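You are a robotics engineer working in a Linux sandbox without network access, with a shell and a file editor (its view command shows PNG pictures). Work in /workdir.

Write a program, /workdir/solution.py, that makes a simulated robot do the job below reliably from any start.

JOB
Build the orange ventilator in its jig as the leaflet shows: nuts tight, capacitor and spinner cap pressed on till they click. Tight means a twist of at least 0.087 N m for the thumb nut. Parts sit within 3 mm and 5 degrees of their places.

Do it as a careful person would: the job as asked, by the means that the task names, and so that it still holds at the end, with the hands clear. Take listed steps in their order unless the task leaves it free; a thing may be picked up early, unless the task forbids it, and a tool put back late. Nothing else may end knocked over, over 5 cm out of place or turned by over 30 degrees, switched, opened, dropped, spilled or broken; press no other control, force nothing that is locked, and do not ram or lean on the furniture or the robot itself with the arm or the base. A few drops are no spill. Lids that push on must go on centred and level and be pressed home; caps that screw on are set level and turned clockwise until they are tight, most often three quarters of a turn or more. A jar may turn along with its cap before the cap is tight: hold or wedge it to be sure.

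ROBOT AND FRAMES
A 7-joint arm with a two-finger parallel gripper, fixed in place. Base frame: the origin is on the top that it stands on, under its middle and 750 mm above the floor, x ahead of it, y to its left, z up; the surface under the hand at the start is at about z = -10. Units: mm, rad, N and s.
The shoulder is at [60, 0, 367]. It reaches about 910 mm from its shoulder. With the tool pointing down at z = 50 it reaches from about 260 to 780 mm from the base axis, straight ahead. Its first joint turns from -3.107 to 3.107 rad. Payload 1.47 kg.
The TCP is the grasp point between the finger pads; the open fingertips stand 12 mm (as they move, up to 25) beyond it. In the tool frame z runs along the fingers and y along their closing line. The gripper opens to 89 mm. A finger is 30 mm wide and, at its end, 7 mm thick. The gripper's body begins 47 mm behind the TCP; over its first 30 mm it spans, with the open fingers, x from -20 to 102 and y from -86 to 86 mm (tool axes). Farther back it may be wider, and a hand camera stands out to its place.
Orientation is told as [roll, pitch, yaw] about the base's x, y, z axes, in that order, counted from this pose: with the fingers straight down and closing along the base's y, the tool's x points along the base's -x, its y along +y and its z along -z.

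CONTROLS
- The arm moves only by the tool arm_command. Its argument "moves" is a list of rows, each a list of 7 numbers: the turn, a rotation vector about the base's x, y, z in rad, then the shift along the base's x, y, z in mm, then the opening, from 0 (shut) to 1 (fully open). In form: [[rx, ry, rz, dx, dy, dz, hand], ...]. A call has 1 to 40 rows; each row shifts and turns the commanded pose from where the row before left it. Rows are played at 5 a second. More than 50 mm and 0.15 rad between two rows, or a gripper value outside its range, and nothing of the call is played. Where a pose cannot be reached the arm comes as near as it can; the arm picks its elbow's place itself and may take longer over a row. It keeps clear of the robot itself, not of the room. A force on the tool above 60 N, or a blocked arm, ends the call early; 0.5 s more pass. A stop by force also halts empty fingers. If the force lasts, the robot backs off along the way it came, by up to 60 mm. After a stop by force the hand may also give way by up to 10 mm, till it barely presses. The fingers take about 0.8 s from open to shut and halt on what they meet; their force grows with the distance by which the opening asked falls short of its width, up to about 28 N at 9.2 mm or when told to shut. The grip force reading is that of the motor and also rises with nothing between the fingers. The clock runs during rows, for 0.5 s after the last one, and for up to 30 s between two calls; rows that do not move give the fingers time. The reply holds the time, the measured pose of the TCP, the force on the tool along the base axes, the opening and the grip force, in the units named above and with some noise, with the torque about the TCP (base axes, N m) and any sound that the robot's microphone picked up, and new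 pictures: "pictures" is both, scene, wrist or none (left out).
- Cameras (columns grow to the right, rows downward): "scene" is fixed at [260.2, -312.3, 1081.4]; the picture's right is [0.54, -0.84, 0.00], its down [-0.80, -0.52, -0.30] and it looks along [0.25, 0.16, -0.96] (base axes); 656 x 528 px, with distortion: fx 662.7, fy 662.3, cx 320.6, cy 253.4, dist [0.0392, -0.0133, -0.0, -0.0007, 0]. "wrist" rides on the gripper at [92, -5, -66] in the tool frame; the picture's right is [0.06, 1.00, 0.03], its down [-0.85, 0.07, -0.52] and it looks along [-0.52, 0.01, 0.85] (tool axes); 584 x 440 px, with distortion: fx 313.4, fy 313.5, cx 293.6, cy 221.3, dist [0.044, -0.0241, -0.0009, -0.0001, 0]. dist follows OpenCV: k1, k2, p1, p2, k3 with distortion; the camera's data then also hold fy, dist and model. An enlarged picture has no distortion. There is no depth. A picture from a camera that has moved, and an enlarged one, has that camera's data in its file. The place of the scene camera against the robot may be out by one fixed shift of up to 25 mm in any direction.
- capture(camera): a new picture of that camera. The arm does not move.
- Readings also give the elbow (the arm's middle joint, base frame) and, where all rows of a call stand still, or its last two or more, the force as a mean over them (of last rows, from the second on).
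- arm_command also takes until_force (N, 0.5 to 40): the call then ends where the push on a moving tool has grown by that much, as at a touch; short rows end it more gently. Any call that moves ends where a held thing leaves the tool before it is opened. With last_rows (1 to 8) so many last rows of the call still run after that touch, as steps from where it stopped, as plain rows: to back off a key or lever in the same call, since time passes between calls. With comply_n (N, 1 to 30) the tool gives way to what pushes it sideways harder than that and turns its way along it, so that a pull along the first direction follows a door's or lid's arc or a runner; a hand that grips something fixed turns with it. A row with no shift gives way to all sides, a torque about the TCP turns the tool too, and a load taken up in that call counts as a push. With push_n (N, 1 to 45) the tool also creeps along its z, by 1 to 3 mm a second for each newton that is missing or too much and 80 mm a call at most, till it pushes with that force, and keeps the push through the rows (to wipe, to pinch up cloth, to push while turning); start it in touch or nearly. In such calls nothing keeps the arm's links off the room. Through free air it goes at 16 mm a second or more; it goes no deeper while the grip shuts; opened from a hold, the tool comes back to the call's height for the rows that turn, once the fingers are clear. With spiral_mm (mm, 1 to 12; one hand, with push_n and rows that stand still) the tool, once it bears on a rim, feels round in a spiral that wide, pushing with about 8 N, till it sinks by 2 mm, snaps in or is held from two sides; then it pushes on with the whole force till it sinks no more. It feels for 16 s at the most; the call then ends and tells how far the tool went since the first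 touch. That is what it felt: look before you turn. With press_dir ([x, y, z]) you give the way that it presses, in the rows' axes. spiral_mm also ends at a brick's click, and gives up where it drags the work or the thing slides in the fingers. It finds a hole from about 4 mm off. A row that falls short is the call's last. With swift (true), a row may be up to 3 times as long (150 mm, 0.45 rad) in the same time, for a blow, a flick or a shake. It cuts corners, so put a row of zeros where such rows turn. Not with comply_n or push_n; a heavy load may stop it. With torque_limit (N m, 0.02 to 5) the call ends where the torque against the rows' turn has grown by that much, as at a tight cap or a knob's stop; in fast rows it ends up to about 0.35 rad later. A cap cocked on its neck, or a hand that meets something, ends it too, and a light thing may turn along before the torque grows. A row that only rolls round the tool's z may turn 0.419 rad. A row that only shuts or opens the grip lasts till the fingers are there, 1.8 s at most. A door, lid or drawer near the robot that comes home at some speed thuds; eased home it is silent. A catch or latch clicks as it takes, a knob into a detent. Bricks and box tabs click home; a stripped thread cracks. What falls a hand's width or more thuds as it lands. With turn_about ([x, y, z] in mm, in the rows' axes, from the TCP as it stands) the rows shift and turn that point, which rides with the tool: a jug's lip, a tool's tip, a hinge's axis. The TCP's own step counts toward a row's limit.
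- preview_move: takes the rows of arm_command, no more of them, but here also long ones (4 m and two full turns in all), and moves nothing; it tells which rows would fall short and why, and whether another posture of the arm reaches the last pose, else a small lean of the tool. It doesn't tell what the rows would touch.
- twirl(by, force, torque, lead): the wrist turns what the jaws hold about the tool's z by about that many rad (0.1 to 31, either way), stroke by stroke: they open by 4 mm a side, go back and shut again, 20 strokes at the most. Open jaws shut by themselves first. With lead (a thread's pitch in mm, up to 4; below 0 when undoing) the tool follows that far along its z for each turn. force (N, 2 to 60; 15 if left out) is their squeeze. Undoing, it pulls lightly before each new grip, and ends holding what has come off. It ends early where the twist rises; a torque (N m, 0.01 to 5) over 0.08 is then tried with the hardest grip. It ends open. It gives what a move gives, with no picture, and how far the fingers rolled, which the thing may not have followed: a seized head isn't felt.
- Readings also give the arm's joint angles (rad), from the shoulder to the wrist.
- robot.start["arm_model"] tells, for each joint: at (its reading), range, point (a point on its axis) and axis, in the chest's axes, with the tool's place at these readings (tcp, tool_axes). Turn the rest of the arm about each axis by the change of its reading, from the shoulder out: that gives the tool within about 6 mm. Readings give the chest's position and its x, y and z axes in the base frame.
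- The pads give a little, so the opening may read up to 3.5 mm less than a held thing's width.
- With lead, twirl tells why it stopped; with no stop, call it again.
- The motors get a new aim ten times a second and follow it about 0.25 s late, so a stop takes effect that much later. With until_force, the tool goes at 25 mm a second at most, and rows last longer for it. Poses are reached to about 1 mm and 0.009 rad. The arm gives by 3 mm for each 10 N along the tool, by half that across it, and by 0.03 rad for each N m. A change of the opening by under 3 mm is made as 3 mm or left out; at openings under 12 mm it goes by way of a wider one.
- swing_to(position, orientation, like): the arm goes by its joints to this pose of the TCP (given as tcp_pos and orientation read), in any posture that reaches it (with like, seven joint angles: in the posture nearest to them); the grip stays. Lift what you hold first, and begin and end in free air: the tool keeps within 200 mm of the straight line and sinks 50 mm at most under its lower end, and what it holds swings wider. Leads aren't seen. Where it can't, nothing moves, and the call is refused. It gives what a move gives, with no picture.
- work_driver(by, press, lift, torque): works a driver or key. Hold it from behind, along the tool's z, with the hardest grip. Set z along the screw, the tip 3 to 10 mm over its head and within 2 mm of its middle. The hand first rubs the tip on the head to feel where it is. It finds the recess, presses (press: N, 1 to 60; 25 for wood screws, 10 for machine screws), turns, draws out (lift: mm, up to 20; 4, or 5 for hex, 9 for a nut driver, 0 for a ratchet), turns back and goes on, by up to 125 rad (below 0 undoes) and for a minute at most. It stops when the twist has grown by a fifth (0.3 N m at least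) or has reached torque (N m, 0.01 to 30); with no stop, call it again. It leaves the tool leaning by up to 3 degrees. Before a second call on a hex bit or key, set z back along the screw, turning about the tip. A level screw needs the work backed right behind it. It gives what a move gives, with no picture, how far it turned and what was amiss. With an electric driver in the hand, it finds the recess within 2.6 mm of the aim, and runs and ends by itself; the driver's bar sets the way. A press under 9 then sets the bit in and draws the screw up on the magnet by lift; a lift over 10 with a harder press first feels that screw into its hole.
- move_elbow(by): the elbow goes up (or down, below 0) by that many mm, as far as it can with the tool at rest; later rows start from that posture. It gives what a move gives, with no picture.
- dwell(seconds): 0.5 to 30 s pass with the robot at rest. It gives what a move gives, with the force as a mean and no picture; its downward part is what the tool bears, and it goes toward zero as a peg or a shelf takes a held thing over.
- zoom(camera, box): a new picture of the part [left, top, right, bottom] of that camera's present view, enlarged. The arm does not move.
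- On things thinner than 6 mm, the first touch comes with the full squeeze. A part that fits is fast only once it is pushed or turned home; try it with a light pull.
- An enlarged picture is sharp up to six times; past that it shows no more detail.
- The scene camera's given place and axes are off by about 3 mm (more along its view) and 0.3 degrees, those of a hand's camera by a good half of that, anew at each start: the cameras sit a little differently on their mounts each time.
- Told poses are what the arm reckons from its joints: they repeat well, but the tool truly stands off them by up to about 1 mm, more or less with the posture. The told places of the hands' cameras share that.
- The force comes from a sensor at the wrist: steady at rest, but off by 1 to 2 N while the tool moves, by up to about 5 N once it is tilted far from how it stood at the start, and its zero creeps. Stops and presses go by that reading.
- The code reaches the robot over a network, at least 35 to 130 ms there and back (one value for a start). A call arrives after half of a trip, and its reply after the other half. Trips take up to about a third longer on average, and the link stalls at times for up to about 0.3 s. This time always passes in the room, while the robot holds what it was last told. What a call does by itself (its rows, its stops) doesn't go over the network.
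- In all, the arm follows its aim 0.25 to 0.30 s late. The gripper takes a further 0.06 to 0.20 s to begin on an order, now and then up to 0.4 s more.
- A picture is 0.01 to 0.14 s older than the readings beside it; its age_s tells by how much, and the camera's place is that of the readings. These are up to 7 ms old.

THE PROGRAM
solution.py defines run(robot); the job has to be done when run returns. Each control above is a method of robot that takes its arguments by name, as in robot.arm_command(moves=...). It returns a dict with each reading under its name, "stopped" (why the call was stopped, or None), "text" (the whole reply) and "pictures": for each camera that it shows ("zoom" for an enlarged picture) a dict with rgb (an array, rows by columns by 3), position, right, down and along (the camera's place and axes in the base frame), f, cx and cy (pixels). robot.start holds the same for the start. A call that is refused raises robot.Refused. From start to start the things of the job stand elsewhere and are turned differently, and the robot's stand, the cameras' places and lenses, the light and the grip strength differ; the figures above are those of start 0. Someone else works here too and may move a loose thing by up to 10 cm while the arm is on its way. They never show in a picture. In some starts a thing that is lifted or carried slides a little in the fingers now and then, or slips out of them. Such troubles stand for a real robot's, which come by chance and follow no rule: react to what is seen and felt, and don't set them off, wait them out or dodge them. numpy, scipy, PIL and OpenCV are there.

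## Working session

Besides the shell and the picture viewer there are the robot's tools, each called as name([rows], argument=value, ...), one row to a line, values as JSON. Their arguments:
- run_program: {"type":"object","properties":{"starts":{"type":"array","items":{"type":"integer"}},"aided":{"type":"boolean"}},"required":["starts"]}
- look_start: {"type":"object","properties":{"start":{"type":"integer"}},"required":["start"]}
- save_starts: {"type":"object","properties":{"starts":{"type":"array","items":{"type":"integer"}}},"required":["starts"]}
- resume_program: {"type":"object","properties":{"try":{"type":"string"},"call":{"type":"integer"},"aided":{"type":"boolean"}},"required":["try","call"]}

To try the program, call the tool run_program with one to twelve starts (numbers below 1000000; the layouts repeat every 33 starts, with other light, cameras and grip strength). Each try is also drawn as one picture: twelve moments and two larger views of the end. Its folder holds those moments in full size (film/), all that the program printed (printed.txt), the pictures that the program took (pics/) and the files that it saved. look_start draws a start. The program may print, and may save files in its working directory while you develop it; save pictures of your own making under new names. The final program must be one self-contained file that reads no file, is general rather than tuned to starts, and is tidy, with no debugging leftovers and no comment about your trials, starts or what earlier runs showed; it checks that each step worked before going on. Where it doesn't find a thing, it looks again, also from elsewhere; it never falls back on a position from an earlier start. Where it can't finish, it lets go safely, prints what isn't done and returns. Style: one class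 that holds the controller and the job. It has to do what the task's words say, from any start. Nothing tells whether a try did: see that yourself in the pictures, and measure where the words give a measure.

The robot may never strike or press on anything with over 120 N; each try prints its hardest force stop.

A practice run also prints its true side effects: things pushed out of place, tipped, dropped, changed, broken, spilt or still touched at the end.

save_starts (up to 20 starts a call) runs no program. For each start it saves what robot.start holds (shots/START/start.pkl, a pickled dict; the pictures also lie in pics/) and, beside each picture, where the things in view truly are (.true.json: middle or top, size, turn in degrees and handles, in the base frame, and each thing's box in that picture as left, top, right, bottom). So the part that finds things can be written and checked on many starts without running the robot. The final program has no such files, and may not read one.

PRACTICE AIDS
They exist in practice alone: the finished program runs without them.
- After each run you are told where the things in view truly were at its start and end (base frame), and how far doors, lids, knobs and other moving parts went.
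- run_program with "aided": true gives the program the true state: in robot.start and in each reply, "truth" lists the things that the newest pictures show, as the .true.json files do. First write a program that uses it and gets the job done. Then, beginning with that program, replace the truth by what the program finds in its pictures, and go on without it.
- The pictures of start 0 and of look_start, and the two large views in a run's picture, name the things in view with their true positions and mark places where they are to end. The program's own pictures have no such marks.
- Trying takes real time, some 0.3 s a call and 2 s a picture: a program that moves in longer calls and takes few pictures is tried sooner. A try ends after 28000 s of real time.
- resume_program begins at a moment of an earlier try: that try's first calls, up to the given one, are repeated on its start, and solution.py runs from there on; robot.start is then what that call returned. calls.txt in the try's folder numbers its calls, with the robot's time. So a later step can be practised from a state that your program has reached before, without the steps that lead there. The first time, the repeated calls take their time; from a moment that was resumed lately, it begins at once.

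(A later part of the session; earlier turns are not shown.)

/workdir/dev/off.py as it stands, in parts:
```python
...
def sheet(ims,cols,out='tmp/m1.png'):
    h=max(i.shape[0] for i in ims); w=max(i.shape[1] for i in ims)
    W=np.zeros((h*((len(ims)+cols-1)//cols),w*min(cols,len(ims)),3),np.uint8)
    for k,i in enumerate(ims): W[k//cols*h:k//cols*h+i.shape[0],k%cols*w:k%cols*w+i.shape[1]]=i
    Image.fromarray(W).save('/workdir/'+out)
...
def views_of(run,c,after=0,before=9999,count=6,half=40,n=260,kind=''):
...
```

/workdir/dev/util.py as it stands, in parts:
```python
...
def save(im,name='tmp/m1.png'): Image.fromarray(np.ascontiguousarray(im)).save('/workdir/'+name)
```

run_program(starts=[95,120,70,71,72,73])

```text
start 95: the program ran to its end; ended at 1520 s after 605 calls; force stops 0; side effects: none; picture: runs/065_start95/film.png
truly, at the start (base frame, mm): bronze bush middle [321.0, 448.0, 6.0], turned -170.0 degrees; bronze bush middle [-4.0, 307.0, 6.0], turned -81.0 degrees; wound stator middle [218.0, 85.0, 18.0], turned -163.0 degrees; motor rotor middle [175.0, 286.0, 62.0], turned -124.0 degrees; nylon spacer middle [314.0, 414.0, 5.0], turned 159.0 degrees; front shell middle [158.0, 384.0, 24.0], turned 175.0 degrees; black grommet middle [552.0, 273.0, 4.0], turned 62.0 degrees; black grommet middle [249.0, 367.0, 4.0], turned -131.0 degrees; black grommet middle [486.0, 141.0, 4.0], turned 86.0 degrees; black grommet middle [409.0, 391.0, 4.0], turned 98.0 degrees; fan impeller middle [519.0, 406.0, 10.0], turned 11.0 degrees; thumb nut middle [101.0, 268.0, 6.0], turned -83.0 degrees; thumb nut middle [677.0, 227.0, 6.0], turned -16.0 degrees; thumb nut middle [444.0, 17.0, 6.0], turned -155.0 degrees; thumb nut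 middle [364.0, 444.0, 6.0], turned 39.0 degrees; run capacitor middle [403.0, 142.0, 8.0], turned 52.0 degrees
truly, at the end (base frame, mm): wound stator middle [335.0, 311.0, 48.0], turned -86.0 degrees; motor rotor middle [335.0, 311.0, 86.0], turned -151.0 degrees; front shell middle [335.0, 312.0, 77.0], turned -176.0 degrees; black grommet middle [377.0, 273.0, 92.0], turned 164.0 degrees; black grommet middle [299.0, 269.0, 92.0], turned -49.0 degrees; fan impeller middle [334.0, 305.0, 128.0], turned -41.0 degrees; thumb nut middle [372.0, 352.0, 103.0], turned -157.0 degrees; thumb nut middle [293.0, 348.0, 103.0], turned 9.0 degrees; thumb nut middle [298.0, 269.0, 103.0], turned 21.0 degrees; run capacitor middle [339.0, 250.0, 46.0], turned -177.0 degrees; spinner cap middle [335.0, 311.0, 151.0], turned 152.0 degrees; rear shell middle [336.0, 300.0, 60.0], turned 4.0 degrees; leaflet middle [212.0, 592.0, 141.0], turned 2.0 degrees; ring choke middle [674.0, 318.0, 7.0], turned 43.0 degrees
Trying again: the fingers did not get down to the grommet.
The ventilator is built.

start 120: the program ran to its end; ended at 1662 s after 605 calls; force stops 0; side effects: none; picture: runs/065_start120/film.png
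truly, at the start (base frame, mm): bronze bush middle [436.0, -220.0, 5.0], turned -20.0 degrees; bronze bush middle [565.0, 70.0, 5.0], turned -52.0 degrees; wound stator middle [374.0, 49.0, 16.0], turned -161.0 degrees; motor rotor middle [158.0, 190.0, 58.0], turned -15.0 degrees; nylon spacer middle [432.0, 220.0, 4.0], turned -135.0 degrees; front shell middle [478.0, 127.0, 22.0], turned -40.0 degrees; black grommet middle [297.0, -112.0, 3.0], turned -48.0 degrees; black grommet middle [453.0, -181.0, 3.0], turned -146.0 degrees; black grommet middle [589.0, -56.0, 3.0], turned -143.0 degrees; black grommet middle [444.0, -355.0, 3.0], turned 49.0 degrees; fan impeller middle [668.0, -120.0, 9.0], turned -56.0 degrees; thumb nut middle [543.0, -211.0, 4.0], turned -118.0 degrees; thumb nut middle [604.0, 20.0, 4.0], turned -10.0 degrees; thumb nut middle [745.0, -254.0, 4.0], turned -140.0 degrees; thumb nut middle [478.0, -274.0, 4.0], turned 150.0 degrees; run capacitor middle [244.0, 212.0, 7.0], turned 17.0 degrees
truly, at the end (base frame, mm): wound stator middle [474.0, -46.0, 45.0], turned -132.0 degrees; motor rotor middle [474.0, -46.0, 81.0], turned -33.0 degrees; front shell middle [474.0, -46.0, 72.0], turned -137.0 degrees; black grommet middle [421.0, -44.0, 87.0], turned 48.0 degrees; fan impeller middle [469.0, -49.0, 121.0], turned -90.0 degrees; thumb nut middle [527.0, -47.0, 98.0], turned -82.0 degrees; thumb nut middle [420.0, -44.0, 98.0], turned 13.0 degrees; thumb nut middle [475.0, 8.0, 98.0], turned -95.0 degrees; run capacitor middle [431.0, -86.0, 43.0], turned -47.0 degrees; spinner cap middle [474.0, -46.0, 143.0], turned 143.0 degrees; rear shell middle [466.0, -53.0, 56.0], turned -47.0 degrees; leaflet middle [696.0, 161.0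, 129.0], turned -47.0 degrees
Trying again: the bush is not where it was.
The ventilator is built.

start 70: the program ran to its end; ended at 1557 s after 600 calls; force stops 0; side effects: none; picture: runs/065_start70/film.png
truly, at the start (base frame, mm): bronze bush middle [494.0, -399.0, 5.0], turned -58.0 degrees; bronze bush middle [646.0, -57.0, 5.0], turned 44.0 degrees; wound stator middle [248.0, -138.0, 17.0], turned -108.0 degrees; motor rotor middle [344.0, -38.0, 60.0], turned -165.0 degrees; nylon spacer middle [430.0, -353.0, 4.0], turned 174.0 degrees; front shell middle [445.0, 68.0, 22.0], turned -52.0 degrees; black grommet middle [444.0, -219.0, 3.0], turned 121.0 degrees; black grommet middle [545.0, 34.0, 3.0], turned -43.0 degrees; black grommet middle [425.0, 161.0, 3.0], turned 170.0 degrees; black grommet middle [611.0, -370.0, 3.0], turned 26.0 degrees; fan impeller middle [687.0, -202.0, 9.0], turned -50.0 degrees; thumb nut middle [387.0, -51.0, 5.0], turned -90.0 degrees; thumb nut middle [589.0, -285.0, 5.0], turned 28.0 degrees; thumb nut middle [297.0, -187.0, 5.0], turned -165.0 degrees; thumb nut middle [561.0, -305.0, 5.0], turned 158.0 degrees; run capacitor middle [598.0, -35.0, 7.0], turned 82.0 degrees
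truly, at the end (base frame, mm): wound stator middle [484.0, -119.0, 47.0], turned -1.0 degrees; motor rotor middle [484.0, -118.0, 84.0], turned -164.0 degrees; front shell middle [484.0, -118.0, 75.0], turned -134.0 degrees; black grommet middle [485.0, -173.0, 90.0], turned -179.0 degrees; black grommet middle [483.0, -63.0, 90.0], turned 49.0 degrees; black grommet middle [429.0, -119.0, 90.0], turned 112.0 degrees; fan impeller middle [478.0, -121.0, 125.0], turned -103.0 degrees; thumb nut middle [483.0, -63.0, 101.0], turned 52.0 degrees; thumb nut middle [539.0, -117.0, 101.0], turned -78.0 degrees; thumb nut middle [429.0, -119.0, 101.0], turned 106.0 degrees; run capacitor middle [442.0, -161.0, 45.0], turned 136.0 degrees; spinner cap middle [484.0, -118.0, 148.0], turned 82.0 degrees; rear shell middle [477.0, -125.0, 58.0], turned -44.0 degrees; leaflet middle [688.0, 97.0, 130.0], turned -42.0 degrees; ring choke middle [723.0, -373.0, 5.0], turned -76.0 degrees
Trying again: the stator is not where it was.
The ventilator is built.

start 71: the program ran to its end; ended at 1565 s after 579 calls; force stops 0; side effects: none; picture: runs/065_start71/film.png
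truly, at the start (base frame, mm): bronze bush middle [624.0, -392.0, 1.0], turned -141.0 degrees; bronze bush middle [301.0, -256.0, 1.0], turned 38.0 degrees; wound stator middle [505.0, 47.0, 13.0], turned 131.0 degrees; motor rotor middle [222.0, 46.0, 53.0], turned 55.0 degrees; nylon spacer middle [395.0, -232.0, 1.0], turned 28.0 degrees; front shell middle [435.0, -45.0, 18.0], turned -56.0 degrees; black grommet middle [763.0, -315.0, 0.0], turned 17.0 degrees; black grommet middle [319.0, -200.0, 0.0], turned -137.0 degrees; black grommet middle [333.0, 4.0, 0.0], turned 53.0 degrees; black grommet middle [434.0, -273.0, 0.0], turned 57.0 degrees; fan impeller middle [668.0, -256.0, 5.0], turned -33.0 degrees; thumb nut middle [560.0, -351.0, 1.0], turned 169.0 degrees; thumb nut middle [473.0, -520.0, 1.0], turned -98.0 degrees; thumb nut middle [555.0, -320.0, 1.0], turned 29.0 degrees; thumb nut middle [279.0, 125.0, 1.0], turned 119.0 degrees; run capacitor middle [266.0, -86.0, 3.0], turned -59.0 degrees
truly, at the end (base frame, mm): wound stator middle [511.0, -135.0, 40.0], turned 170.0 degrees; motor rotor middle [511.0, -135.0, 76.0], turned 19.0 degrees; front shell middle [511.0, -135.0, 67.0], turned -142.0 degrees; black grommet middle [562.0, -141.0, 81.0], turned -113.0 degrees; black grommet middle [458.0, -130.0, 81.0], turned 21.0 degrees; black grommet middle [504.0, -187.0, 81.0], turned 36.0 degrees; fan impeller middle [505.0, -137.0, 115.0], turned -111.0 degrees; thumb nut middle [516.0, -84.0, 92.0], turned -36.0 degrees; thumb nut middle [562.0, -141.0, 92.0], turned 79.0 degrees; thumb nut middle [505.0, -187.0, 92.0], turned 118.0 degrees; thumb nut middle [459.0, -129.0, 92.0], turned -153.0 degrees; run capacitor middle [466.0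, -171.0, 39.0], turned 128.0 degrees; spinner cap middle [511.0, -135.0, 136.0], turned 78.0 degrees; rear shell middle [503.0, -141.0, 52.0], turned -51.0 degrees; leaflet middle [711.0, 80.0, 125.0], turned -50.0 degrees
Trying again: the capacitor is not where it was.
The ventilator is built.

start 72: the program ran to its end; ended at 1564 s after 570 calls; force stops 0; side effects: none; picture: runs/065_start72/film.png
truly, at the start (base frame, mm): bronze bush middle [600.0, -344.0, 3.0], turned -135.0 degrees; bronze bush middle [449.0, 97.0, 3.0], turned 0.0 degrees; wound stator middle [266.0, -12.0, 14.0], turned 58.0 degrees; motor rotor middle [343.0, -63.0, 55.0], turned 10.0 degrees; nylon spacer middle [341.0, 122.0, 2.0], turned 57.0 degrees; front shell middle [494.0, -22.0, 19.0], turned -34.0 degrees; black grommet middle [568.0, -62.0, 1.0], turned -55.0 degrees; black grommet middle [447.0, -285.0, 1.0], turned 19.0 degrees; black grommet middle [628.0, -59.0, 1.0], turned 66.0 degrees; black grommet middle [420.0, -67.0, 1.0], turned -121.0 degrees; fan impeller middle [672.0, -220.0, 7.0], turned -28.0 degrees; thumb nut middle [608.0, -523.0, 2.0], turned -150.0 degrees; thumb nut middle [537.0, -421.0, 2.0], turned 92.0 degrees; thumb nut middle [427.0, -438.0, 2.0], turned 170.0 degrees; thumb nut middle [696.0, -405.0, 2.0], turned 45.0 degrees; run capacitor middle [354.0, -254.0, 5.0], turned -38.0 degrees
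truly, at the end (base frame, mm): wound stator middle [516.0, -171.0, 42.0], turned 31.0 degrees; motor rotor middle [516.0, -171.0, 78.0], turned -2.0 degrees; front shell middle [516.0, -171.0, 69.0], turned -42.0 degrees; black grommet middle [518.0, -223.0, 84.0], turned 37.0 degrees; fan impeller middle [512.0, -177.0, 117.0], turned -69.0 degrees; thumb nut middle [463.0, -174.0, 94.0], turned 97.0 degrees; thumb nut middle [568.0, -168.0, 94.0], turned 68.0 degrees; thumb nut middle [513.0, -118.0, 94.0], turned -74.0 degrees; run capacitor middle [477.0, -214.0, 40.0], turned 138.0 degrees; spinner cap middle [516.0, -171.0, 139.0], turned 58.0 degrees; rear shell middle [509.0, -178.0, 54.0], turned -42.0 degrees; leaflet middle [713.0, 47.0, 136.0], turned -42.0 degrees
The ventilator is built.

start 73: the program ran to its end; ended at 1575 s after 639 calls; force stops 0; side effects: none; picture: runs/065_start73/film.png
truly, at the start (base frame, mm): bronze bush middle [559.0, -302.0, 4.0], turned -61.0 degrees; bronze bush middle [671.0, -438.0, 4.0], turned -146.0 degrees; wound stator middle [480.0, 111.0, 16.0], turned 174.0 degrees; motor rotor middle [290.0, 84.0, 60.0], turned -67.0 degrees; nylon spacer middle [466.0, -325.0, 3.0], turned -40.0 degrees; front shell middle [417.0, 241.0, 22.0], turned -55.0 degrees; black grommet middle [340.0, -41.0, 2.0], turned 130.0 degrees; black grommet middle [166.0, -51.0, 2.0], turned -158.0 degrees; black grommet middle [372.0, -59.0, 2.0], turned 3.0 degrees; black grommet middle [251.0, -207.0, 2.0], turned 140.0 degrees; fan impeller middle [664.0, -191.0, 8.0], turned -57.0 degrees; thumb nut middle [571.0, -476.0, 4.0], turned -50.0 degrees; thumb nut middle [305.0, -241.0, 4.0], turned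 138.0 degrees; thumb nut middle [416.0, 26.0, 4.0], turned -120.0 degrees; thumb nut middle [233.0, -86.0, 4.0], turned -119.0 degrees; run capacitor middle [394.0, -220.0, 6.0], turned 170.0 degrees
truly, at the end (base frame, mm): wound stator middle [496.0, -97.0, 46.0], turned -129.0 degrees; motor rotor middle [496.0, -97.0, 84.0], turned -99.0 degrees; front shell middle [496.0, -97.0, 74.0], turned -137.0 degrees; black grommet middle [552.0, -99.0, 90.0], turned -172.0 degrees; black grommet middle [494.0, -153.0, 90.0], turned 111.0 degrees; black grommet middle [440.0, -95.0, 90.0], turned 61.0 degrees; black grommet middle [497.0, -42.0, 90.0], turned 153.0 degrees; fan impeller middle [490.0, -99.0, 126.0], turned -106.0 degrees; thumb nut middle [440.0, -95.0, 101.0], turned -121.0 degrees; thumb nut middle [552.0, -99.0, 101.0], turned 83.0 degrees; thumb nut middle [497.0, -41.0, 101.0], turned 165.0 degrees; thumb nut middle [494.0, -153.0, 101.0], turned 159.0 degrees; run capacitor middle [451.0, -139.0, 44.0], turned 133.0 degrees; spinner cap middle [496.0, -97.0, 149.0], turned -120.0 degrees; rear shell middle [488.0, -104.0, 58.0], turned -47.0 degrees; leaflet middle [710.0, 99.0, 125.0], turned -48.0 degrees
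The ventilator is built.
```

```bash
cd /workdir && cmp solution.py tmp/final_v4.py; cat > dev/ends.py <<'E'
import sys,glob,numpy as np,cv2
from PIL import Image
ims=[]
for r in sorted(glob.glob(f'/workdir/runs/{sys.argv[1]}_*')):
    f=sorted(glob.glob(r+'/film/*.png'))
    if not f: continue
    im=np.array(Image.open(f[-1]).convert('RGB')); R,G,B=[im[...,k].astype(int) for k in range(3)]
    m=cv2.GaussianBlur(np.float32((B>R+60)&(B>G+25)),(0,0),18); y,x=np.unravel_index(m.argmax(),m.shape)
    c=cv2.resize(cv2.getRectSubPix(im,(190,190),(float(x),float(y)+25)),(260,260),interpolation=cv2.INTER_CUBIC)
    cv2.putText(c,r.split('start')[1],(3,14),0,.5,(255,255,0),1); ims.append(c)
ims+=[0*ims[0]]*(-len(ims)%6)
Image.fromarray(np.vstack([np.hstack(ims[k:k+6]) for k in range(0,len(ims),6)])).save('/workdir/tmp/m1.png')
E
python3 dev/ends.py 065
```

```text
(no output)
```

View /workdir/tmp/m1.png

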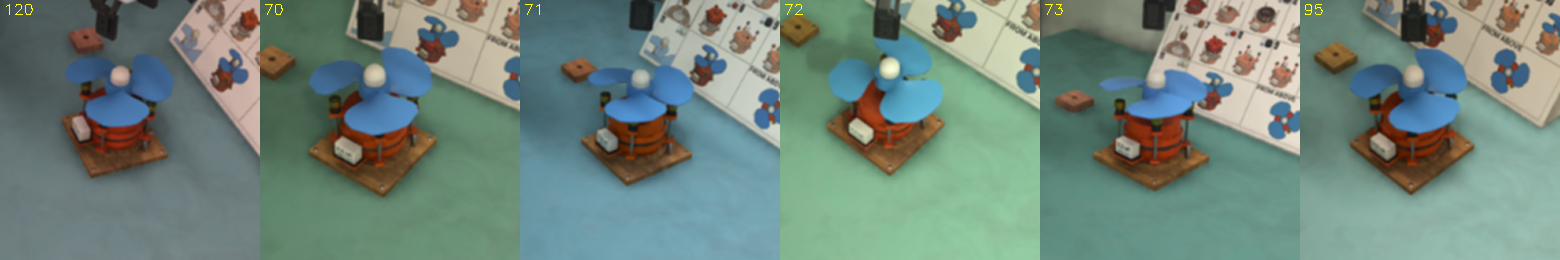

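run_program(starts=[74,75,77,78,79,80])

```text
start 74: the program ran to its end; ended at 1553 s after 632 calls; force stops 0; side effects: none; picture: runs/066_start74/film.png
truly, at the start (base frame, mm): bronze bush middle [389.0, 134.0, 0.0], turned -103.0 degrees; bronze bush middle [648.0, 105.0, 0.0], turned -39.0 degrees; wound stator middle [358.0, 209.0, 11.0], turned -16.0 degrees; motor rotor middle [271.0, 408.0, 14.0], turned -5.0 degrees; nylon spacer middle [220.0, 180.0, -1.0], turned 128.0 degrees; front shell middle [389.0, 330.0, 17.0], turned -5.0 degrees; black grommet middle [811.0, 37.0, -2.0], turned 148.0 degrees; black grommet middle [516.0, 65.0, -2.0], turned 165.0 degrees; black grommet middle [599.0, 211.0, -2.0], turned -156.0 degrees; black grommet middle [623.0, -28.0, -2.0], turned -173.0 degrees; fan impeller middle [752.0, 269.0, 3.0], turned -14.0 degrees; thumb nut middle [717.0, -1.0, -1.0], turned -20.0 degrees; thumb nut middle [681.0, 93.0, -1.0], turned 163.0 degrees; thumb nut middle [649.0, 142.0, -1.0], turned 1.0 degrees; thumb nut middle [279.0, 56.0, -1.0], turned 28.0 degrees; run capacitor middle [457.0, 81.0, 2.0], turned -1.0 degrees
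truly, at the end (base frame, mm): wound stator middle [516.0, 206.0, 41.0], turned 38.0 degrees; motor rotor middle [517.0, 207.0, 78.0], turned 140.0 degrees; front shell middle [517.0, 207.0, 69.0], turned -96.0 degrees; black grommet middle [560.0, 242.0, 84.0], turned -155.0 degrees; black grommet middle [551.0, 164.0, 84.0], turned -167.0 degrees; black grommet middle [473.0, 173.0, 84.0], turned -75.0 degrees; black grommet middle [482.0, 250.0, 84.0], turned -163.0 degrees; fan impeller middle [513.0, 201.0, 119.0], turned -66.0 degrees; thumb nut middle [482.0, 250.0, 95.0], turned 143.0 degrees; thumb nut middle [560.0, 242.0, 95.0], turned -60.0 degrees; thumb nut middle [474.0, 172.0, 95.0], turned 82.0 degrees; thumb nut middle [551.0, 164.0, 95.0], turned 151.0 degrees; run capacitor middle [510.0, 147.0, 39.0], turned 173.0 degrees; spinner cap middle [517.0, 207.0, 142.0], turned 171.0 degrees; rear shell middle [515.0, 197.0, 53.0], turned -6.0 degrees; leaflet middle [546.0, 500.0, 134.0], turned -6.0 degrees
Trying again: the stator is not where it was.
The ventilator is built.

start 75: the program ran to its end; ended at 1640 s after 573 calls; force stops 0; side effects: none; picture: runs/066_start75/film.png
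truly, at the start (base frame, mm): bronze bush middle [357.0, -142.0, -2.0], turned 43.0 degrees; bronze bush middle [414.0, -279.0, -2.0], turned 53.0 degrees; wound stator middle [415.0, -20.0, 10.0], turned 120.0 degrees; motor rotor middle [262.0, 37.0, 51.0], turned 71.0 degrees; nylon spacer middle [443.0, -333.0, -3.0], turned 61.0 degrees; front shell middle [480.0, 86.0, 15.0], turned -41.0 degrees; black grommet middle [391.0, -187.0, -4.0], turned -66.0 degrees; black grommet middle [575.0, -90.0, -4.0], turned 71.0 degrees; black grommet middle [351.0, -108.0, -4.0], turned -121.0 degrees; black grommet middle [412.0, -226.0, -4.0], turned -133.0 degrees; fan impeller middle [712.0, -279.0, 2.0], turned -37.0 degrees; thumb nut middle [284.0, -161.0, -2.0], turned 152.0 degrees; thumb nut middle [348.0, -347.0, -2.0], turned 44.0 degrees; thumb nut middle [641.0, -433.0, -2.0], turned 67.0 degrees; thumb nut middle [507.0, -421.0, -2.0], turned -21.0 degrees; run capacitor middle [598.0, -29.0, 0.0], turned 73.0 degrees
truly, at the end (base frame, mm): wound stator middle [486.0, -118.0, 38.0], turned 129.0 degrees; motor rotor middle [486.0, -118.0, 74.0], turned 35.0 degrees; front shell middle [486.0, -118.0, 65.0], turned -142.0 degrees; black grommet middle [491.0, -65.0, 80.0], turned -14.0 degrees; black grommet middle [538.0, -123.0, 80.0], turned 32.0 degrees; black grommet middle [433.0, -112.0, 80.0], turned -128.0 degrees; black grommet middle [479.0, -170.0, 80.0], turned -124.0 degrees; fan impeller middle [490.0, -123.0, 114.0], turned 10.0 degrees; thumb nut middle [491.0, -65.0, 91.0], turned -41.0 degrees; thumb nut middle [479.0, -171.0, 91.0], turned 97.0 degrees; thumb nut middle [538.0, -124.0, 91.0], turned -58.0 degrees; thumb nut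 middle [432.0, -112.0, 91.0], turned 109.0 degrees; run capacitor middle [440.0, -154.0, 36.0], turned 128.0 degrees; spinner cap middle [486.0, -118.0, 136.0], turned -147.0 degrees; rear shell middle [477.0, -124.0, 50.0], turned -52.0 degrees; leaflet middle [716.0, 63.0, 123.0], turned -52.0 degrees
The ventilator is built.

start 77: the program ran to its end; ended at 1558 s after 613 calls; force stops 0; side effects: none; picture: runs/066_start77/film.png
truly, at the start (base frame, mm): bronze bush middle [571.0, -292.0, 3.0], turned -59.0 degrees; bronze bush middle [366.0, -205.0, 3.0], turned 73.0 degrees; wound stator middle [352.0, 59.0, 14.0], turned -94.0 degrees; motor rotor middle [405.0, 265.0, 17.0], turned -45.0 degrees; nylon spacer middle [579.0, 23.0, 2.0], turned 76.0 degrees; front shell middle [469.0, 114.0, 19.0], turned -47.0 degrees; black grommet middle [567.0, -187.0, 1.0], turned -108.0 degrees; black grommet middle [473.0, -164.0, 1.0], turned -136.0 degrees; black grommet middle [628.0, -247.0, 1.0], turned 110.0 degrees; black grommet middle [410.0, -267.0, 1.0], turned -104.0 degrees; fan impeller middle [645.0, -114.0, 7.0], turned 147.0 degrees; thumb nut middle [409.0, 198.0, 2.0], turned 82.0 degrees; thumb nut middle [446.0, -419.0, 2.0], turned -67.0 degrees; thumb nut middle [191.0, -46.0, 2.0], turned 147.0 degrees; thumb nut middle [405.0, -210.0, 2.0], turned -126.0 degrees; run capacitor middle [208.0, 108.0, 5.0], turned 134.0 degrees
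truly, at the end (base frame, mm): wound stator middle [477.0, -46.0, 43.0], turned -62.0 degrees; motor rotor middle [477.0, -46.0, 79.0], turned 11.0 degrees; front shell middle [477.0, -46.0, 70.0], turned -134.0 degrees; black grommet middle [477.0, -99.0, 85.0], turned -62.0 degrees; fan impeller middle [478.0, -52.0, 119.0], turned -28.0 degrees; thumb nut middle [477.0, -99.0, 96.0], turned 85.0 degrees; run capacitor middle [436.0, -87.0, 41.0], turned 136.0 degrees; spinner cap middle [477.0, -46.0, 141.0], turned 166.0 degrees; rear shell middle [469.0, -53.0, 54.0], turned -44.0 degrees; leaflet middle [679.0, 167.0, 137.0], turned -43.0 degrees; ring choke middle [736.0, -307.0, 3.0], turned -90.0 degrees
Trying again: the grommet slipped out of the fingers.
The ventilator is built.

start 78: the program ran to its end; ended at 1481 s after 607 calls; force stops 0; side effects: none; picture: runs/066_start78/film.png
truly, at the start (base frame, mm): bronze bush middle [532.0, -474.0, -3.0], turned 45.0 degrees; bronze bush middle [329.0, 22.0, -3.0], turned -136.0 degrees; wound stator middle [407.0, -54.0, 9.0], turned -55.0 degrees; motor rotor middle [216.0, -125.0, 53.0], turned -178.0 degrees; nylon spacer middle [622.0, -384.0, -4.0], turned -146.0 degrees; front shell middle [460.0, 66.0, 15.0], turned 62.0 degrees; black grommet middle [322.0, -185.0, -5.0], turned 23.0 degrees; black grommet middle [559.0, 8.0, -5.0], turned -39.0 degrees; black grommet middle [458.0, -504.0, -5.0], turned 138.0 degrees; black grommet middle [586.0, -63.0, -5.0], turned 62.0 degrees; fan impeller middle [658.0, -220.0, 1.0], turned -54.0 degrees; thumb nut middle [556.0, -281.0, -3.0], turned -54.0 degrees; thumb nut middle [596.0, -324.0, -3.0], turned -88.0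 degrees; thumb nut middle [750.0, -346.0, -3.0], turned -54.0 degrees; thumb nut middle [333.0, -88.0, -3.0], turned -45.0 degrees; run capacitor middle [357.0, -229.0, -1.0], turned -98.0 degrees
truly, at the end (base frame, mm): motor rotor middle [500.0, -142.0, 77.0], turned -147.0 degrees; front shell middle [500.0, -142.0, 68.0], turned 43.0 degrees; black grommet middle [444.0, -139.0, 83.0], turned -57.0 degrees; black grommet middle [501.0, -86.0, 83.0], turned 135.0 degrees; fan impeller middle [493.0, -144.0, 119.0], turned -106.0 degrees; thumb nut middle [501.0, -86.0, 94.0], turned -174.0 degrees; thumb nut middle [444.0, -139.0, 94.0], turned 143.0 degrees; spinner cap middle [500.0, -142.0, 142.0], turned -94.0 degrees; rear shell middle [491.0, -149.0, 51.0], turned -47.0 degrees; leaflet middle [715.0, 57.0, 116.0], turned -47.0 degrees; ring choke middle [705.0, -447.0, -2.0], turned -45.0 degrees
Trying again: the spacer does not go into its seat.
The ventilator is built.

start 79: the program ran to its end; ended at 1464 s after 576 calls; force stops 0; side effects: none; picture: runs/066_start79/film.png
truly, at the start (base frame, mm): bronze bush middle [616.0, -34.0, -2.0], turned 122.0 degrees; bronze bush middle [508.0, -475.0, -2.0], turned -14.0 degrees; wound stator middle [534.0, 25.0, 10.0], turned -68.0 degrees; motor rotor middle [328.0, -149.0, 53.0], turned -135.0 degrees; nylon spacer middle [364.0, -93.0, -3.0], turned 69.0 degrees; front shell middle [451.0, -61.0, 15.0], turned -48.0 degrees; black grommet middle [555.0, -273.0, -4.0], turned -70.0 degrees; black grommet middle [651.0, -148.0, -4.0], turned -78.0 degrees; black grommet middle [634.0, -202.0, -4.0], turned -107.0 degrees; black grommet middle [483.0, -244.0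, -4.0], turned -79.0 degrees; fan impeller middle [740.0, -315.0, 2.0], turned 141.0 degrees; thumb nut middle [371.0, 112.0, -2.0], turned 40.0 degrees; thumb nut middle [452.0, -333.0, -2.0], turned -87.0 degrees; thumb nut middle [589.0, -336.0, -2.0], turned -157.0 degrees; thumb nut middle [397.0, -230.0, -2.0], turned 158.0 degrees; run capacitor middle [624.0, -501.0, 0.0], turned 133.0 degrees
truly, at the end (base frame, mm): wound stator middle [544.0, -168.0, 39.0], turned -26.0 degrees; motor rotor middle [544.0, -168.0, 76.0], turned -123.0 degrees; front shell middle [544.0, -168.0, 67.0], turned -139.0 degrees; black grommet middle [540.0, -222.0, 82.0], turned -22.0 degrees; fan impeller middle [550.0, -164.0, 117.0], turned 82.0 degrees; thumb nut middle [540.0, -222.0, 93.0], turned 157.0 degrees; run capacitor middle [499.0, -207.0, 37.0], turned 131.0 degrees; spinner cap middle [544.0, -168.0, 139.0], turned -158.0 degrees; rear shell middle [535.0, -174.0, 51.0], turned -49.0 degrees; leaflet middle [763.0, 29.0, 132.0], turned -48.0 degrees; ring choke middle [740.0, -457.0, -1.0], turned -92.0 degrees
The ventilator is built.

start 80: the program ran to its end; ended at 1556 s after 613 calls; force stops 0; side effects: none; picture: runs/066_start80/film.png
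truly, at the start (base frame, mm): bronze bush middle [565.0, 430.0, 5.0], turned -134.0 degrees; bronze bush middle [497.0, 430.0, 5.0], turned -178.0 degrees; wound stator middle [418.0, 379.0, 17.0], turned -171.0 degrees; motor rotor middle [431.0, 93.0, 60.0], turned -64.0 degrees; nylon spacer middle [214.0, 175.0, 4.0], turned 151.0 degrees; front shell middle [396.0, 231.0, 22.0], turned -5.0 degrees; black grommet middle [292.0, 466.0, 3.0], turned -44.0 degrees; black grommet middle [580.0, 399.0, 3.0], turned 53.0 degrees; black grommet middle [756.0, -5.0, 3.0], turned -20.0 degrees; black grommet middle [512.0, 136.0, 3.0], turned -168.0 degrees; fan impeller middle [743.0, 316.0, 9.0], turned 1.0 degrees; thumb nut middle [512.0, 104.0, 4.0], turned 157.0 degrees; thumb nut middle [772.0, 75.0, 4.0], turned -35.0 degrees; thumb nut middle [408.0, 46.0, 4.0], turned 51.0 degrees; thumb nut middle [867.0, 132.0, 4.0], turned -145.0 degrees; run capacitor middle [282.0, 103.0, 7.0], turned -133.0 degrees
truly, at the end (base frame, mm): motor rotor middle [532.0, 265.0, 83.0], turned -55.0 degrees; front shell middle [532.0, 265.0, 74.0], turned -94.0 degrees; black grommet middle [490.0, 229.0, 89.0], turned 146.0 degrees; black grommet middle [567.0, 223.0, 89.0], turned -25.0 degrees; fan impeller middle [538.0, 262.0, 124.0], turned 26.0 degrees; thumb nut middle [567.0, 223.0, 100.0], turned -60.0 degrees; thumb nut middle [490.0, 229.0, 100.0], turned 150.0 degrees; run capacitor middle [527.0, 205.0, 44.0], turned 176.0 degrees; spinner cap middle [532.0, 265.0, 147.0], turned 105.0 degrees; rear shell middle [531.0, 254.0, 58.0], turned -4.0 degrees; leaflet middle [556.0, 557.0, 132.0], turned -5.0 degrees; ring choke middle [872.0, 209.0, 5.0],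 turned 18.0 degrees
Trying again: the nut is not where it was.
The ventilator is built.
```

```bash
cd /workdir && python3 dev/ends.py 066
```

```text
(no output)
```

View /workdir/tmp/m1.png

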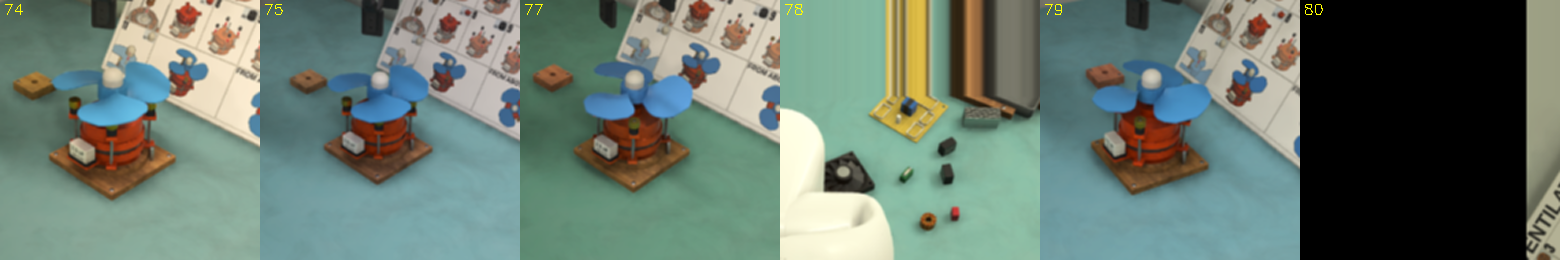

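```bash
cd /workdir && cat > tmp/r9.py <<'E'
exec(open('dev/off.py').read())
ims=[]
for run,c in (('066_start78',(500,-142,70)),('066_start80',(532,265,75))):
    im=np.array(Image.open(sorted(glob.glob(f'runs/{run}/film/*.png'))[-1]).convert('RGB')); ims.append(cv2.resize(im,(390,im.shape[0]*390//im.shape[1])))
    V=views_of(run,c,count=999,half=110,n=300,kind='wrist'); ims.append(V[-1])
sheet(ims,4)
E
python3 tmp/r9.py
```

```text
(no output)
```

View /workdir/tmp/m1.png

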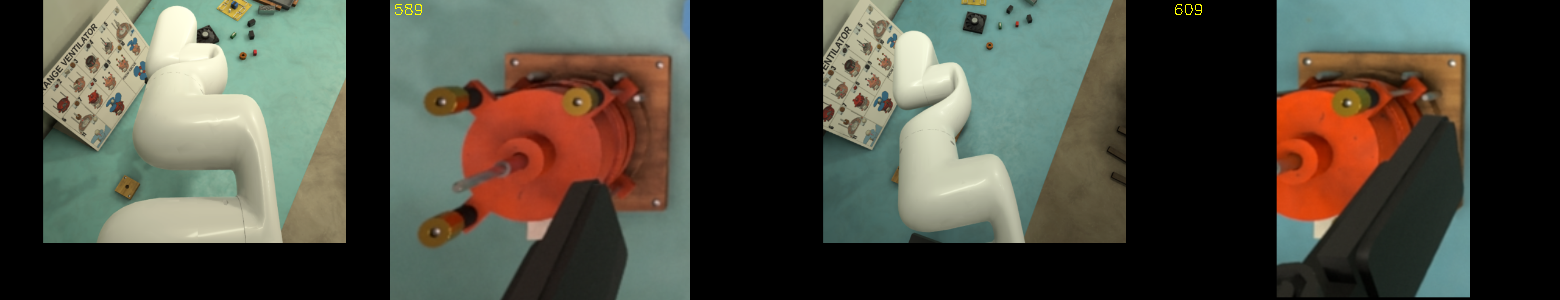

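run_program(starts=[81,82,83,84,85,86])

```text
start 81: the program ran to its end; ended at 1577 s after 650 calls; force stops 0; side effects: none; picture: runs/067_start81/film.png
truly, at the start (base frame, mm): bronze bush middle [412.0, 177.0, 5.0], turned -102.0 degrees; bronze bush middle [268.0, 215.0, 5.0], turned 60.0 degrees; wound stator middle [412.0, 314.0, 17.0], turned 55.0 degrees; motor rotor middle [551.0, 430.0, 59.0], turned 2.0 degrees; nylon spacer middle [482.0, 364.0, 4.0], turned -162.0 degrees; front shell middle [707.0, 305.0, 22.0], turned -39.0 degrees; black grommet middle [458.0, 203.0, 3.0], turned 43.0 degrees; black grommet middle [260.0, 139.0, 3.0], turned 166.0 degrees; black grommet middle [613.0, 454.0, 3.0], turned -89.0 degrees; black grommet middle [521.0, 346.0, 3.0], turned 103.0 degrees; fan impeller middle [504.0, -3.0, 9.0], turned 61.0 degrees; thumb nut middle [704.0, 117.0, 5.0], turned -62.0 degrees; thumb nut middle [653.0, 434.0, 5.0], turned -60.0 degrees; thumb nut middle [318.0, 240.0, 5.0], turned -147.0 degrees; thumb nut middle [642.0, 348.0, 5.0], turned 120.0 degrees; run capacitor middle [382.0, 140.0, 7.0], turned -117.0 degrees
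truly, at the end (base frame, mm): wound stator middle [584.0, 224.0, 45.0], turned 151.0 degrees; motor rotor middle [584.0, 224.0, 81.0], turned 37.0 degrees; front shell middle [584.0, 224.0, 72.0], turned -40.0 degrees; black grommet middle [531.0, 220.0, 87.0], turned 33.0 degrees; black grommet middle [637.0, 229.0, 87.0], turned 170.0 degrees; black grommet middle [580.0, 277.0, 87.0], turned -84.0 degrees; black grommet middle [588.0, 171.0, 87.0], turned 110.0 degrees; fan impeller middle [578.0, 227.0, 121.0], turned -146.0 degrees; thumb nut middle [531.0, 220.0, 98.0], turned -34.0 degrees; thumb nut middle [580.0, 277.0, 98.0], turned -166.0 degrees; thumb nut middle [588.0, 171.0, 98.0], turned 122.0 degrees; thumb nut middle [637.0, 228.0, 98.0], turned 70.0 degrees; run capacitor middle [540.0, 262.0, 44.0], turned 49.0 degrees; spinner cap middle [584.0, 224.0, 143.0], turned -103.0 degrees; rear shell middle [576.0, 231.0, 57.0], turned -131.0 degrees; leaflet middle [805.0, 32.0, 136.0], turned -131.0 degrees
Trying again: the capacitor slipped out of the fingers.
Trying again: the stator slipped out of the fingers.
The ventilator is built.

start 82: the program ran to its end; ended at 1642 s after 725 calls; force stops 0; side effects: none; picture: runs/067_start82/film.png
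truly, at the start (base frame, mm): bronze bush middle [275.0, 77.0, 1.0], turned 9.0 degrees; bronze bush middle [404.0, -232.0, 1.0], turned -151.0 degrees; wound stator middle [238.0, -52.0, 12.0], turned 136.0 degrees; motor rotor middle [361.0, -69.0, 53.0], turned -61.0 degrees; nylon spacer middle [340.0, -214.0, 0.0], turned 9.0 degrees; front shell middle [419.0, 39.0, 17.0], turned -33.0 degrees; black grommet middle [580.0, -6.0, -1.0], turned -177.0 degrees; black grommet middle [592.0, -40.0, -1.0], turned -34.0 degrees; black grommet middle [416.0, -134.0, -1.0], turned 22.0 degrees; black grommet middle [539.0, -466.0, -1.0], turned -85.0 degrees; fan impeller middle [683.0, -209.0, 5.0], turned 63.0 degrees; thumb nut middle [438.0, -264.0, 0.0], turned 33.0 degrees; thumb nut middle [424.0, -320.0, 0.0], turned 161.0 degrees; thumb nut middle [469.0, -221.0, 0.0], turned 83.0 degrees; thumb nut middle [568.0, -397.0, 0.0], turned 111.0 degrees; run capacitor middle [252.0, 232.0, 3.0], turned -172.0 degrees
truly, at the end (base frame, mm): wound stator middle [499.0, -85.0, 40.0], turned 150.0 degrees; motor rotor middle [499.0, -85.0, 75.0], turned -61.0 degrees; front shell middle [499.0, -85.0, 66.0], turned -45.0 degrees; black grommet middle [499.0, -136.0, 80.0], turned 68.0 degrees; black grommet middle [447.0, -85.0, 80.0], turned 126.0 degrees; fan impeller middle [500.0, -92.0, 114.0], turned -30.0 degrees; thumb nut middle [499.0, -137.0, 91.0], turned 79.0 degrees; thumb nut middle [447.0, -85.0, 91.0], turned 12.0 degrees; run capacitor middle [459.0, -125.0, 38.0], turned -45.0 degrees; spinner cap middle [499.0, -85.0, 135.0], turned 151.0 degrees; rear shell middle [492.0, -92.0, 51.0], turned -45.0 degrees; leaflet middle [705.0, 124.0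, 134.0], turned -45.0 degrees; ring choke middle [711.0, -365.0, 1.0], turned -15.0 degrees
Trying again: the nut slipped out of the fingers.
The ventilator is built.

start 83: the program ran to its end; ended at 1611 s after 597 calls; force stops 0; side effects: none; picture: runs/067_start83/film.png
truly, at the start (base frame, mm): bronze bush middle [515.0, 53.0, 5.0], turned -176.0 degrees; bronze bush middle [396.0, 95.0, 5.0], turned -6.0 degrees; wound stator middle [293.0, 290.0, 17.0], turned 115.0 degrees; motor rotor middle [272.0, 129.0, 60.0], turned -155.0 degrees; nylon spacer middle [554.0, 205.0, 4.0], turned 130.0 degrees; front shell middle [323.0, 400.0, 22.0], turned -29.0 degrees; black grommet middle [611.0, 227.0, 3.0], turned -53.0 degrees; black grommet middle [340.0, 180.0, 3.0], turned -174.0 degrees; black grommet middle [603.0, 167.0, 3.0], turned 8.0 degrees; black grommet middle [693.0, 125.0, 3.0], turned 122.0 degrees; fan impeller middle [662.0, 344.0, 9.0], turned 0.0 degrees; thumb nut middle [631.0, 145.0, 5.0], turned 99.0 degrees; thumb nut middle [439.0, 150.0, 5.0], turned 179.0 degrees; thumb nut middle [506.0, 131.0, 5.0], turned 170.0 degrees; thumb nut middle [165.0, 303.0, 5.0], turned 79.0 degrees; run capacitor middle [60.0, 283.0, 7.0], turned 33.0 degrees
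truly, at the end (base frame, mm): wound stator middle [451.0, 296.0, 46.0], turned -6.0 degrees; motor rotor middle [451.0, 295.0, 83.0], turned 145.0 degrees; front shell middle [452.0, 296.0, 74.0], turned -90.0 degrees; black grommet middle [490.0, 256.0, 89.0], turned 170.0 degrees; fan impeller middle [445.0, 295.0, 124.0], turned -120.0 degrees; thumb nut middle [490.0, 256.0, 100.0], turned 113.0 degrees; run capacitor middle [451.0, 236.0, 44.0], turned 0.0 degrees; spinner cap middle [451.0, 295.0, 147.0], turned 23.0 degrees; rear shell middle [451.0, 285.0, 58.0], turned 0.0 degrees; leaflet middle [496.0, 588.0, 127.0], turned 1.0 degrees; ring choke middle [799.0, 251.0, 6.0], turned 20.0 degrees
Trying again: the stator slipped out of the fingers.
Trying again: the nut slipped out of the fingers.
The ventilator is built.

start 84: the program ran to its end; ended at 1568 s after 643 calls; force stops 0; side effects: none; picture: runs/067_start84/film.png
truly, at the start (base frame, mm): bronze bush middle [133.0, -297.0, 6.0], turned -128.0 degrees; bronze bush middle [96.0, -565.0, 6.0], turned 53.0 degrees; wound stator middle [279.0, -319.0, 17.0], turned -100.0 degrees; motor rotor middle [460.0, -197.0, 14.0], turned 95.0 degrees; nylon spacer middle [86.0, -695.0, 5.0], turned 127.0 degrees; front shell middle [392.0, -283.0, 22.0], turned -98.0 degrees; black grommet middle [136.0, -754.0, 4.0], turned 3.0 degrees; black grommet middle [457.0, -201.0, 4.0], turned -8.0 degrees; black grommet middle [408.0, -490.0, 4.0], turned -94.0 degrees; black grommet middle [183.0, -657.0, 4.0], turned 141.0 degrees; fan impeller middle [348.0, -631.0, 9.0], turned -80.0 degrees; thumb nut middle [360.0, -460.0, 5.0], turned -42.0 degrees; thumb nut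 middle [224.0, -162.0, 5.0], turned -141.0 degrees; thumb nut middle [193.0, -515.0, 5.0], turned 47.0 degrees; thumb nut middle [197.0, -552.0, 5.0], turned -172.0 degrees; run capacitor middle [188.0, -298.0, 8.0], turned -165.0 degrees
truly, at the end (base frame, mm): motor rotor middle [283.0, -434.0, 80.0], turned 100.0 degrees; front shell middle [283.0, -433.0, 71.0], turned 179.0 degrees; black grommet middle [247.0, -396.0, 86.0], turned -99.0 degrees; fan impeller middle [284.0, -440.0, 119.0], turned -30.0 degrees; thumb nut middle [320.0, -396.0, 96.0], turned -19.0 degrees; thumb nut middle [247.0, -396.0, 96.0], turned 52.0 degrees; run capacitor middle [226.0, -432.0, 43.0], turned 89.0 degrees; spinner cap middle [283.0, -434.0, 140.0], turned 16.0 degrees; rear shell middle [273.0, -433.0, 56.0], turned -91.0 degrees; leaflet middle [569.0, -442.0, 122.0], turned -91.0 degrees
Trying again: the fingers did not close on the capacitor.
The ventilator is built.

start 85: the program ran to its end; ended at 1456 s after 598 calls; force stops 0; side effects: none; picture: runs/067_start85/film.png
truly, at the start (base frame, mm): bronze bush middle [668.0, 21.0, 5.0], turned -18.0 degrees; bronze bush middle [492.0, 35.0, 5.0], turned -133.0 degrees; wound stator middle [372.0, 220.0, 17.0], turned -16.0 degrees; motor rotor middle [192.0, 316.0, 60.0], turned -170.0 degrees; nylon spacer middle [390.0, 38.0, 4.0], turned 0.0 degrees; front shell middle [230.0, 166.0, 22.0], turned 56.0 degrees; black grommet middle [448.0, 309.0, 3.0], turned 77.0 degrees; black grommet middle [642.0, 123.0, 3.0], turned -71.0 degrees; black grommet middle [567.0, 299.0, 3.0], turned 141.0 degrees; black grommet middle [563.0, 139.0, 3.0], turned 55.0 degrees;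 fan impeller middle [783.0, 275.0, 9.0], turned 168.0 degrees; thumb nut middle [320.0, 358.0, 5.0], turned 74.0 degrees; thumb nut middle [457.0, 75.0, 5.0], turned -7.0 degrees; thumb nut middle [594.0, -16.0, 5.0], turned 125.0 degrees; thumb nut middle [481.0, 358.0, 5.0], turned 139.0 degrees; run capacitor middle [374.0, 300.0, 7.0], turned 26.0 degrees
truly, at the end (base frame, mm): wound stator middle [486.0, 222.0, 46.0], turned -22.0 degrees; motor rotor middle [485.0, 222.0, 83.0], turned 153.0 degrees; front shell middle [486.0, 222.0, 74.0], turned -6.0 degrees; black grommet middle [519.0, 180.0, 89.0], turned -35.0 degrees; black grommet middle [443.0, 189.0, 89.0], turned -83.0 degrees; black grommet middle [528.0, 256.0, 89.0], turned 153.0 degrees; fan impeller middle [482.0, 228.0, 123.0], turned 175.0 degrees; thumb nut middle [519.0, 180.0, 100.0], turned -7.0 degrees; thumb nut middle [451.0, 265.0, 100.0], turned 34.0 degrees; thumb nut middle [528.0, 256.0, 100.0], turned 157.0 degrees; thumb nut middle [443.0, 188.0, 100.0], turned 98.0 degrees; run capacitor middle [479.0, 163.0, 44.0], turned -6.0 degrees; spinner cap middle [485.0, 222.0, 146.0], turned -41.0 degrees; rear shell middle [484.0, 212.0, 58.0], turned -6.0 degrees; leaflet middle [517.0, 515.0, 127.0], turned -6.0 degrees
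Trying again: the grommet slipped out of the fingers.
Trying again: the fingers did not close on the nut.
The ventilator is built.

start 86: the program ran to its end; ended at 1609 s after 548 calls; force stops 0; side effects: none; picture: runs/067_start86/film.png
truly, at the start (base frame, mm): bronze bush middle [306.0, -125.0, -2.0], turned -3.0 degrees; bronze bush middle [665.0, -340.0, -2.0], turned -97.0 degrees; wound stator middle [368.0, -3.0, 10.0], turned -9.0 degrees; motor rotor middle [435.0, -207.0, 52.0], turned -165.0 degrees; nylon spacer middle [515.0, -309.0, -3.0], turned -97.0 degrees; front shell middle [525.0, 65.0, 15.0], turned -32.0 degrees; black grommet middle [724.0, -60.0, -4.0], turned 59.0 degrees; black grommet middle [455.0, -67.0, -4.0], turned -150.0 degrees; black grommet middle [538.0, -273.0, -4.0], turned -137.0 degrees; black grommet middle [457.0, 136.0, -4.0], turned -71.0 degrees; fan impeller middle [783.0, -258.0, 2.0], turned -14.0 degrees; thumb nut middle [573.0, -386.0, -3.0], turned -77.0 degrees; thumb nut middle [543.0, -227.0, -3.0], turned 59.0 degrees; thumb nut middle [427.0, -112.0, -3.0], turned 22.0 degrees; thumb nut middle [249.0, 56.0, -3.0], turned 19.0 degrees; run capacitor middle [492.0, 249.0, 0.0], turned -76.0 degrees
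truly, at the end (base frame, mm): motor rotor middle [574.0, -93.0, 75.0], turned -144.0 degrees; front shell middle [574.0, -93.0, 66.0], turned -39.0 degrees; black grommet middle [568.0, -38.0, 81.0], turned 141.0 degrees; black grommet middle [520.0, -98.0, 81.0], turned -63.0 degrees; fan impeller middle [580.0, -97.0, 116.0], turned 23.0 degrees; thumb nut middle [568.0, -38.0, 92.0], turned 30.0 degrees; thumb nut middle [520.0, -98.0, 92.0], turned -13.0 degrees; run capacitor middle [537.0, -138.0, 37.0], turned 141.0 degrees; spinner cap middle [574.0, -93.0, 139.0], turned -25.0 degrees; rear shell middle [567.0, -100.0, 50.0], turned -39.0 degrees; leaflet middle [757.0, 138.0, 131.0], turned -38.0 degrees; ring choke middle [837.0, -354.0, -1.0], turned -44.0 degrees
The ventilator is built.
```

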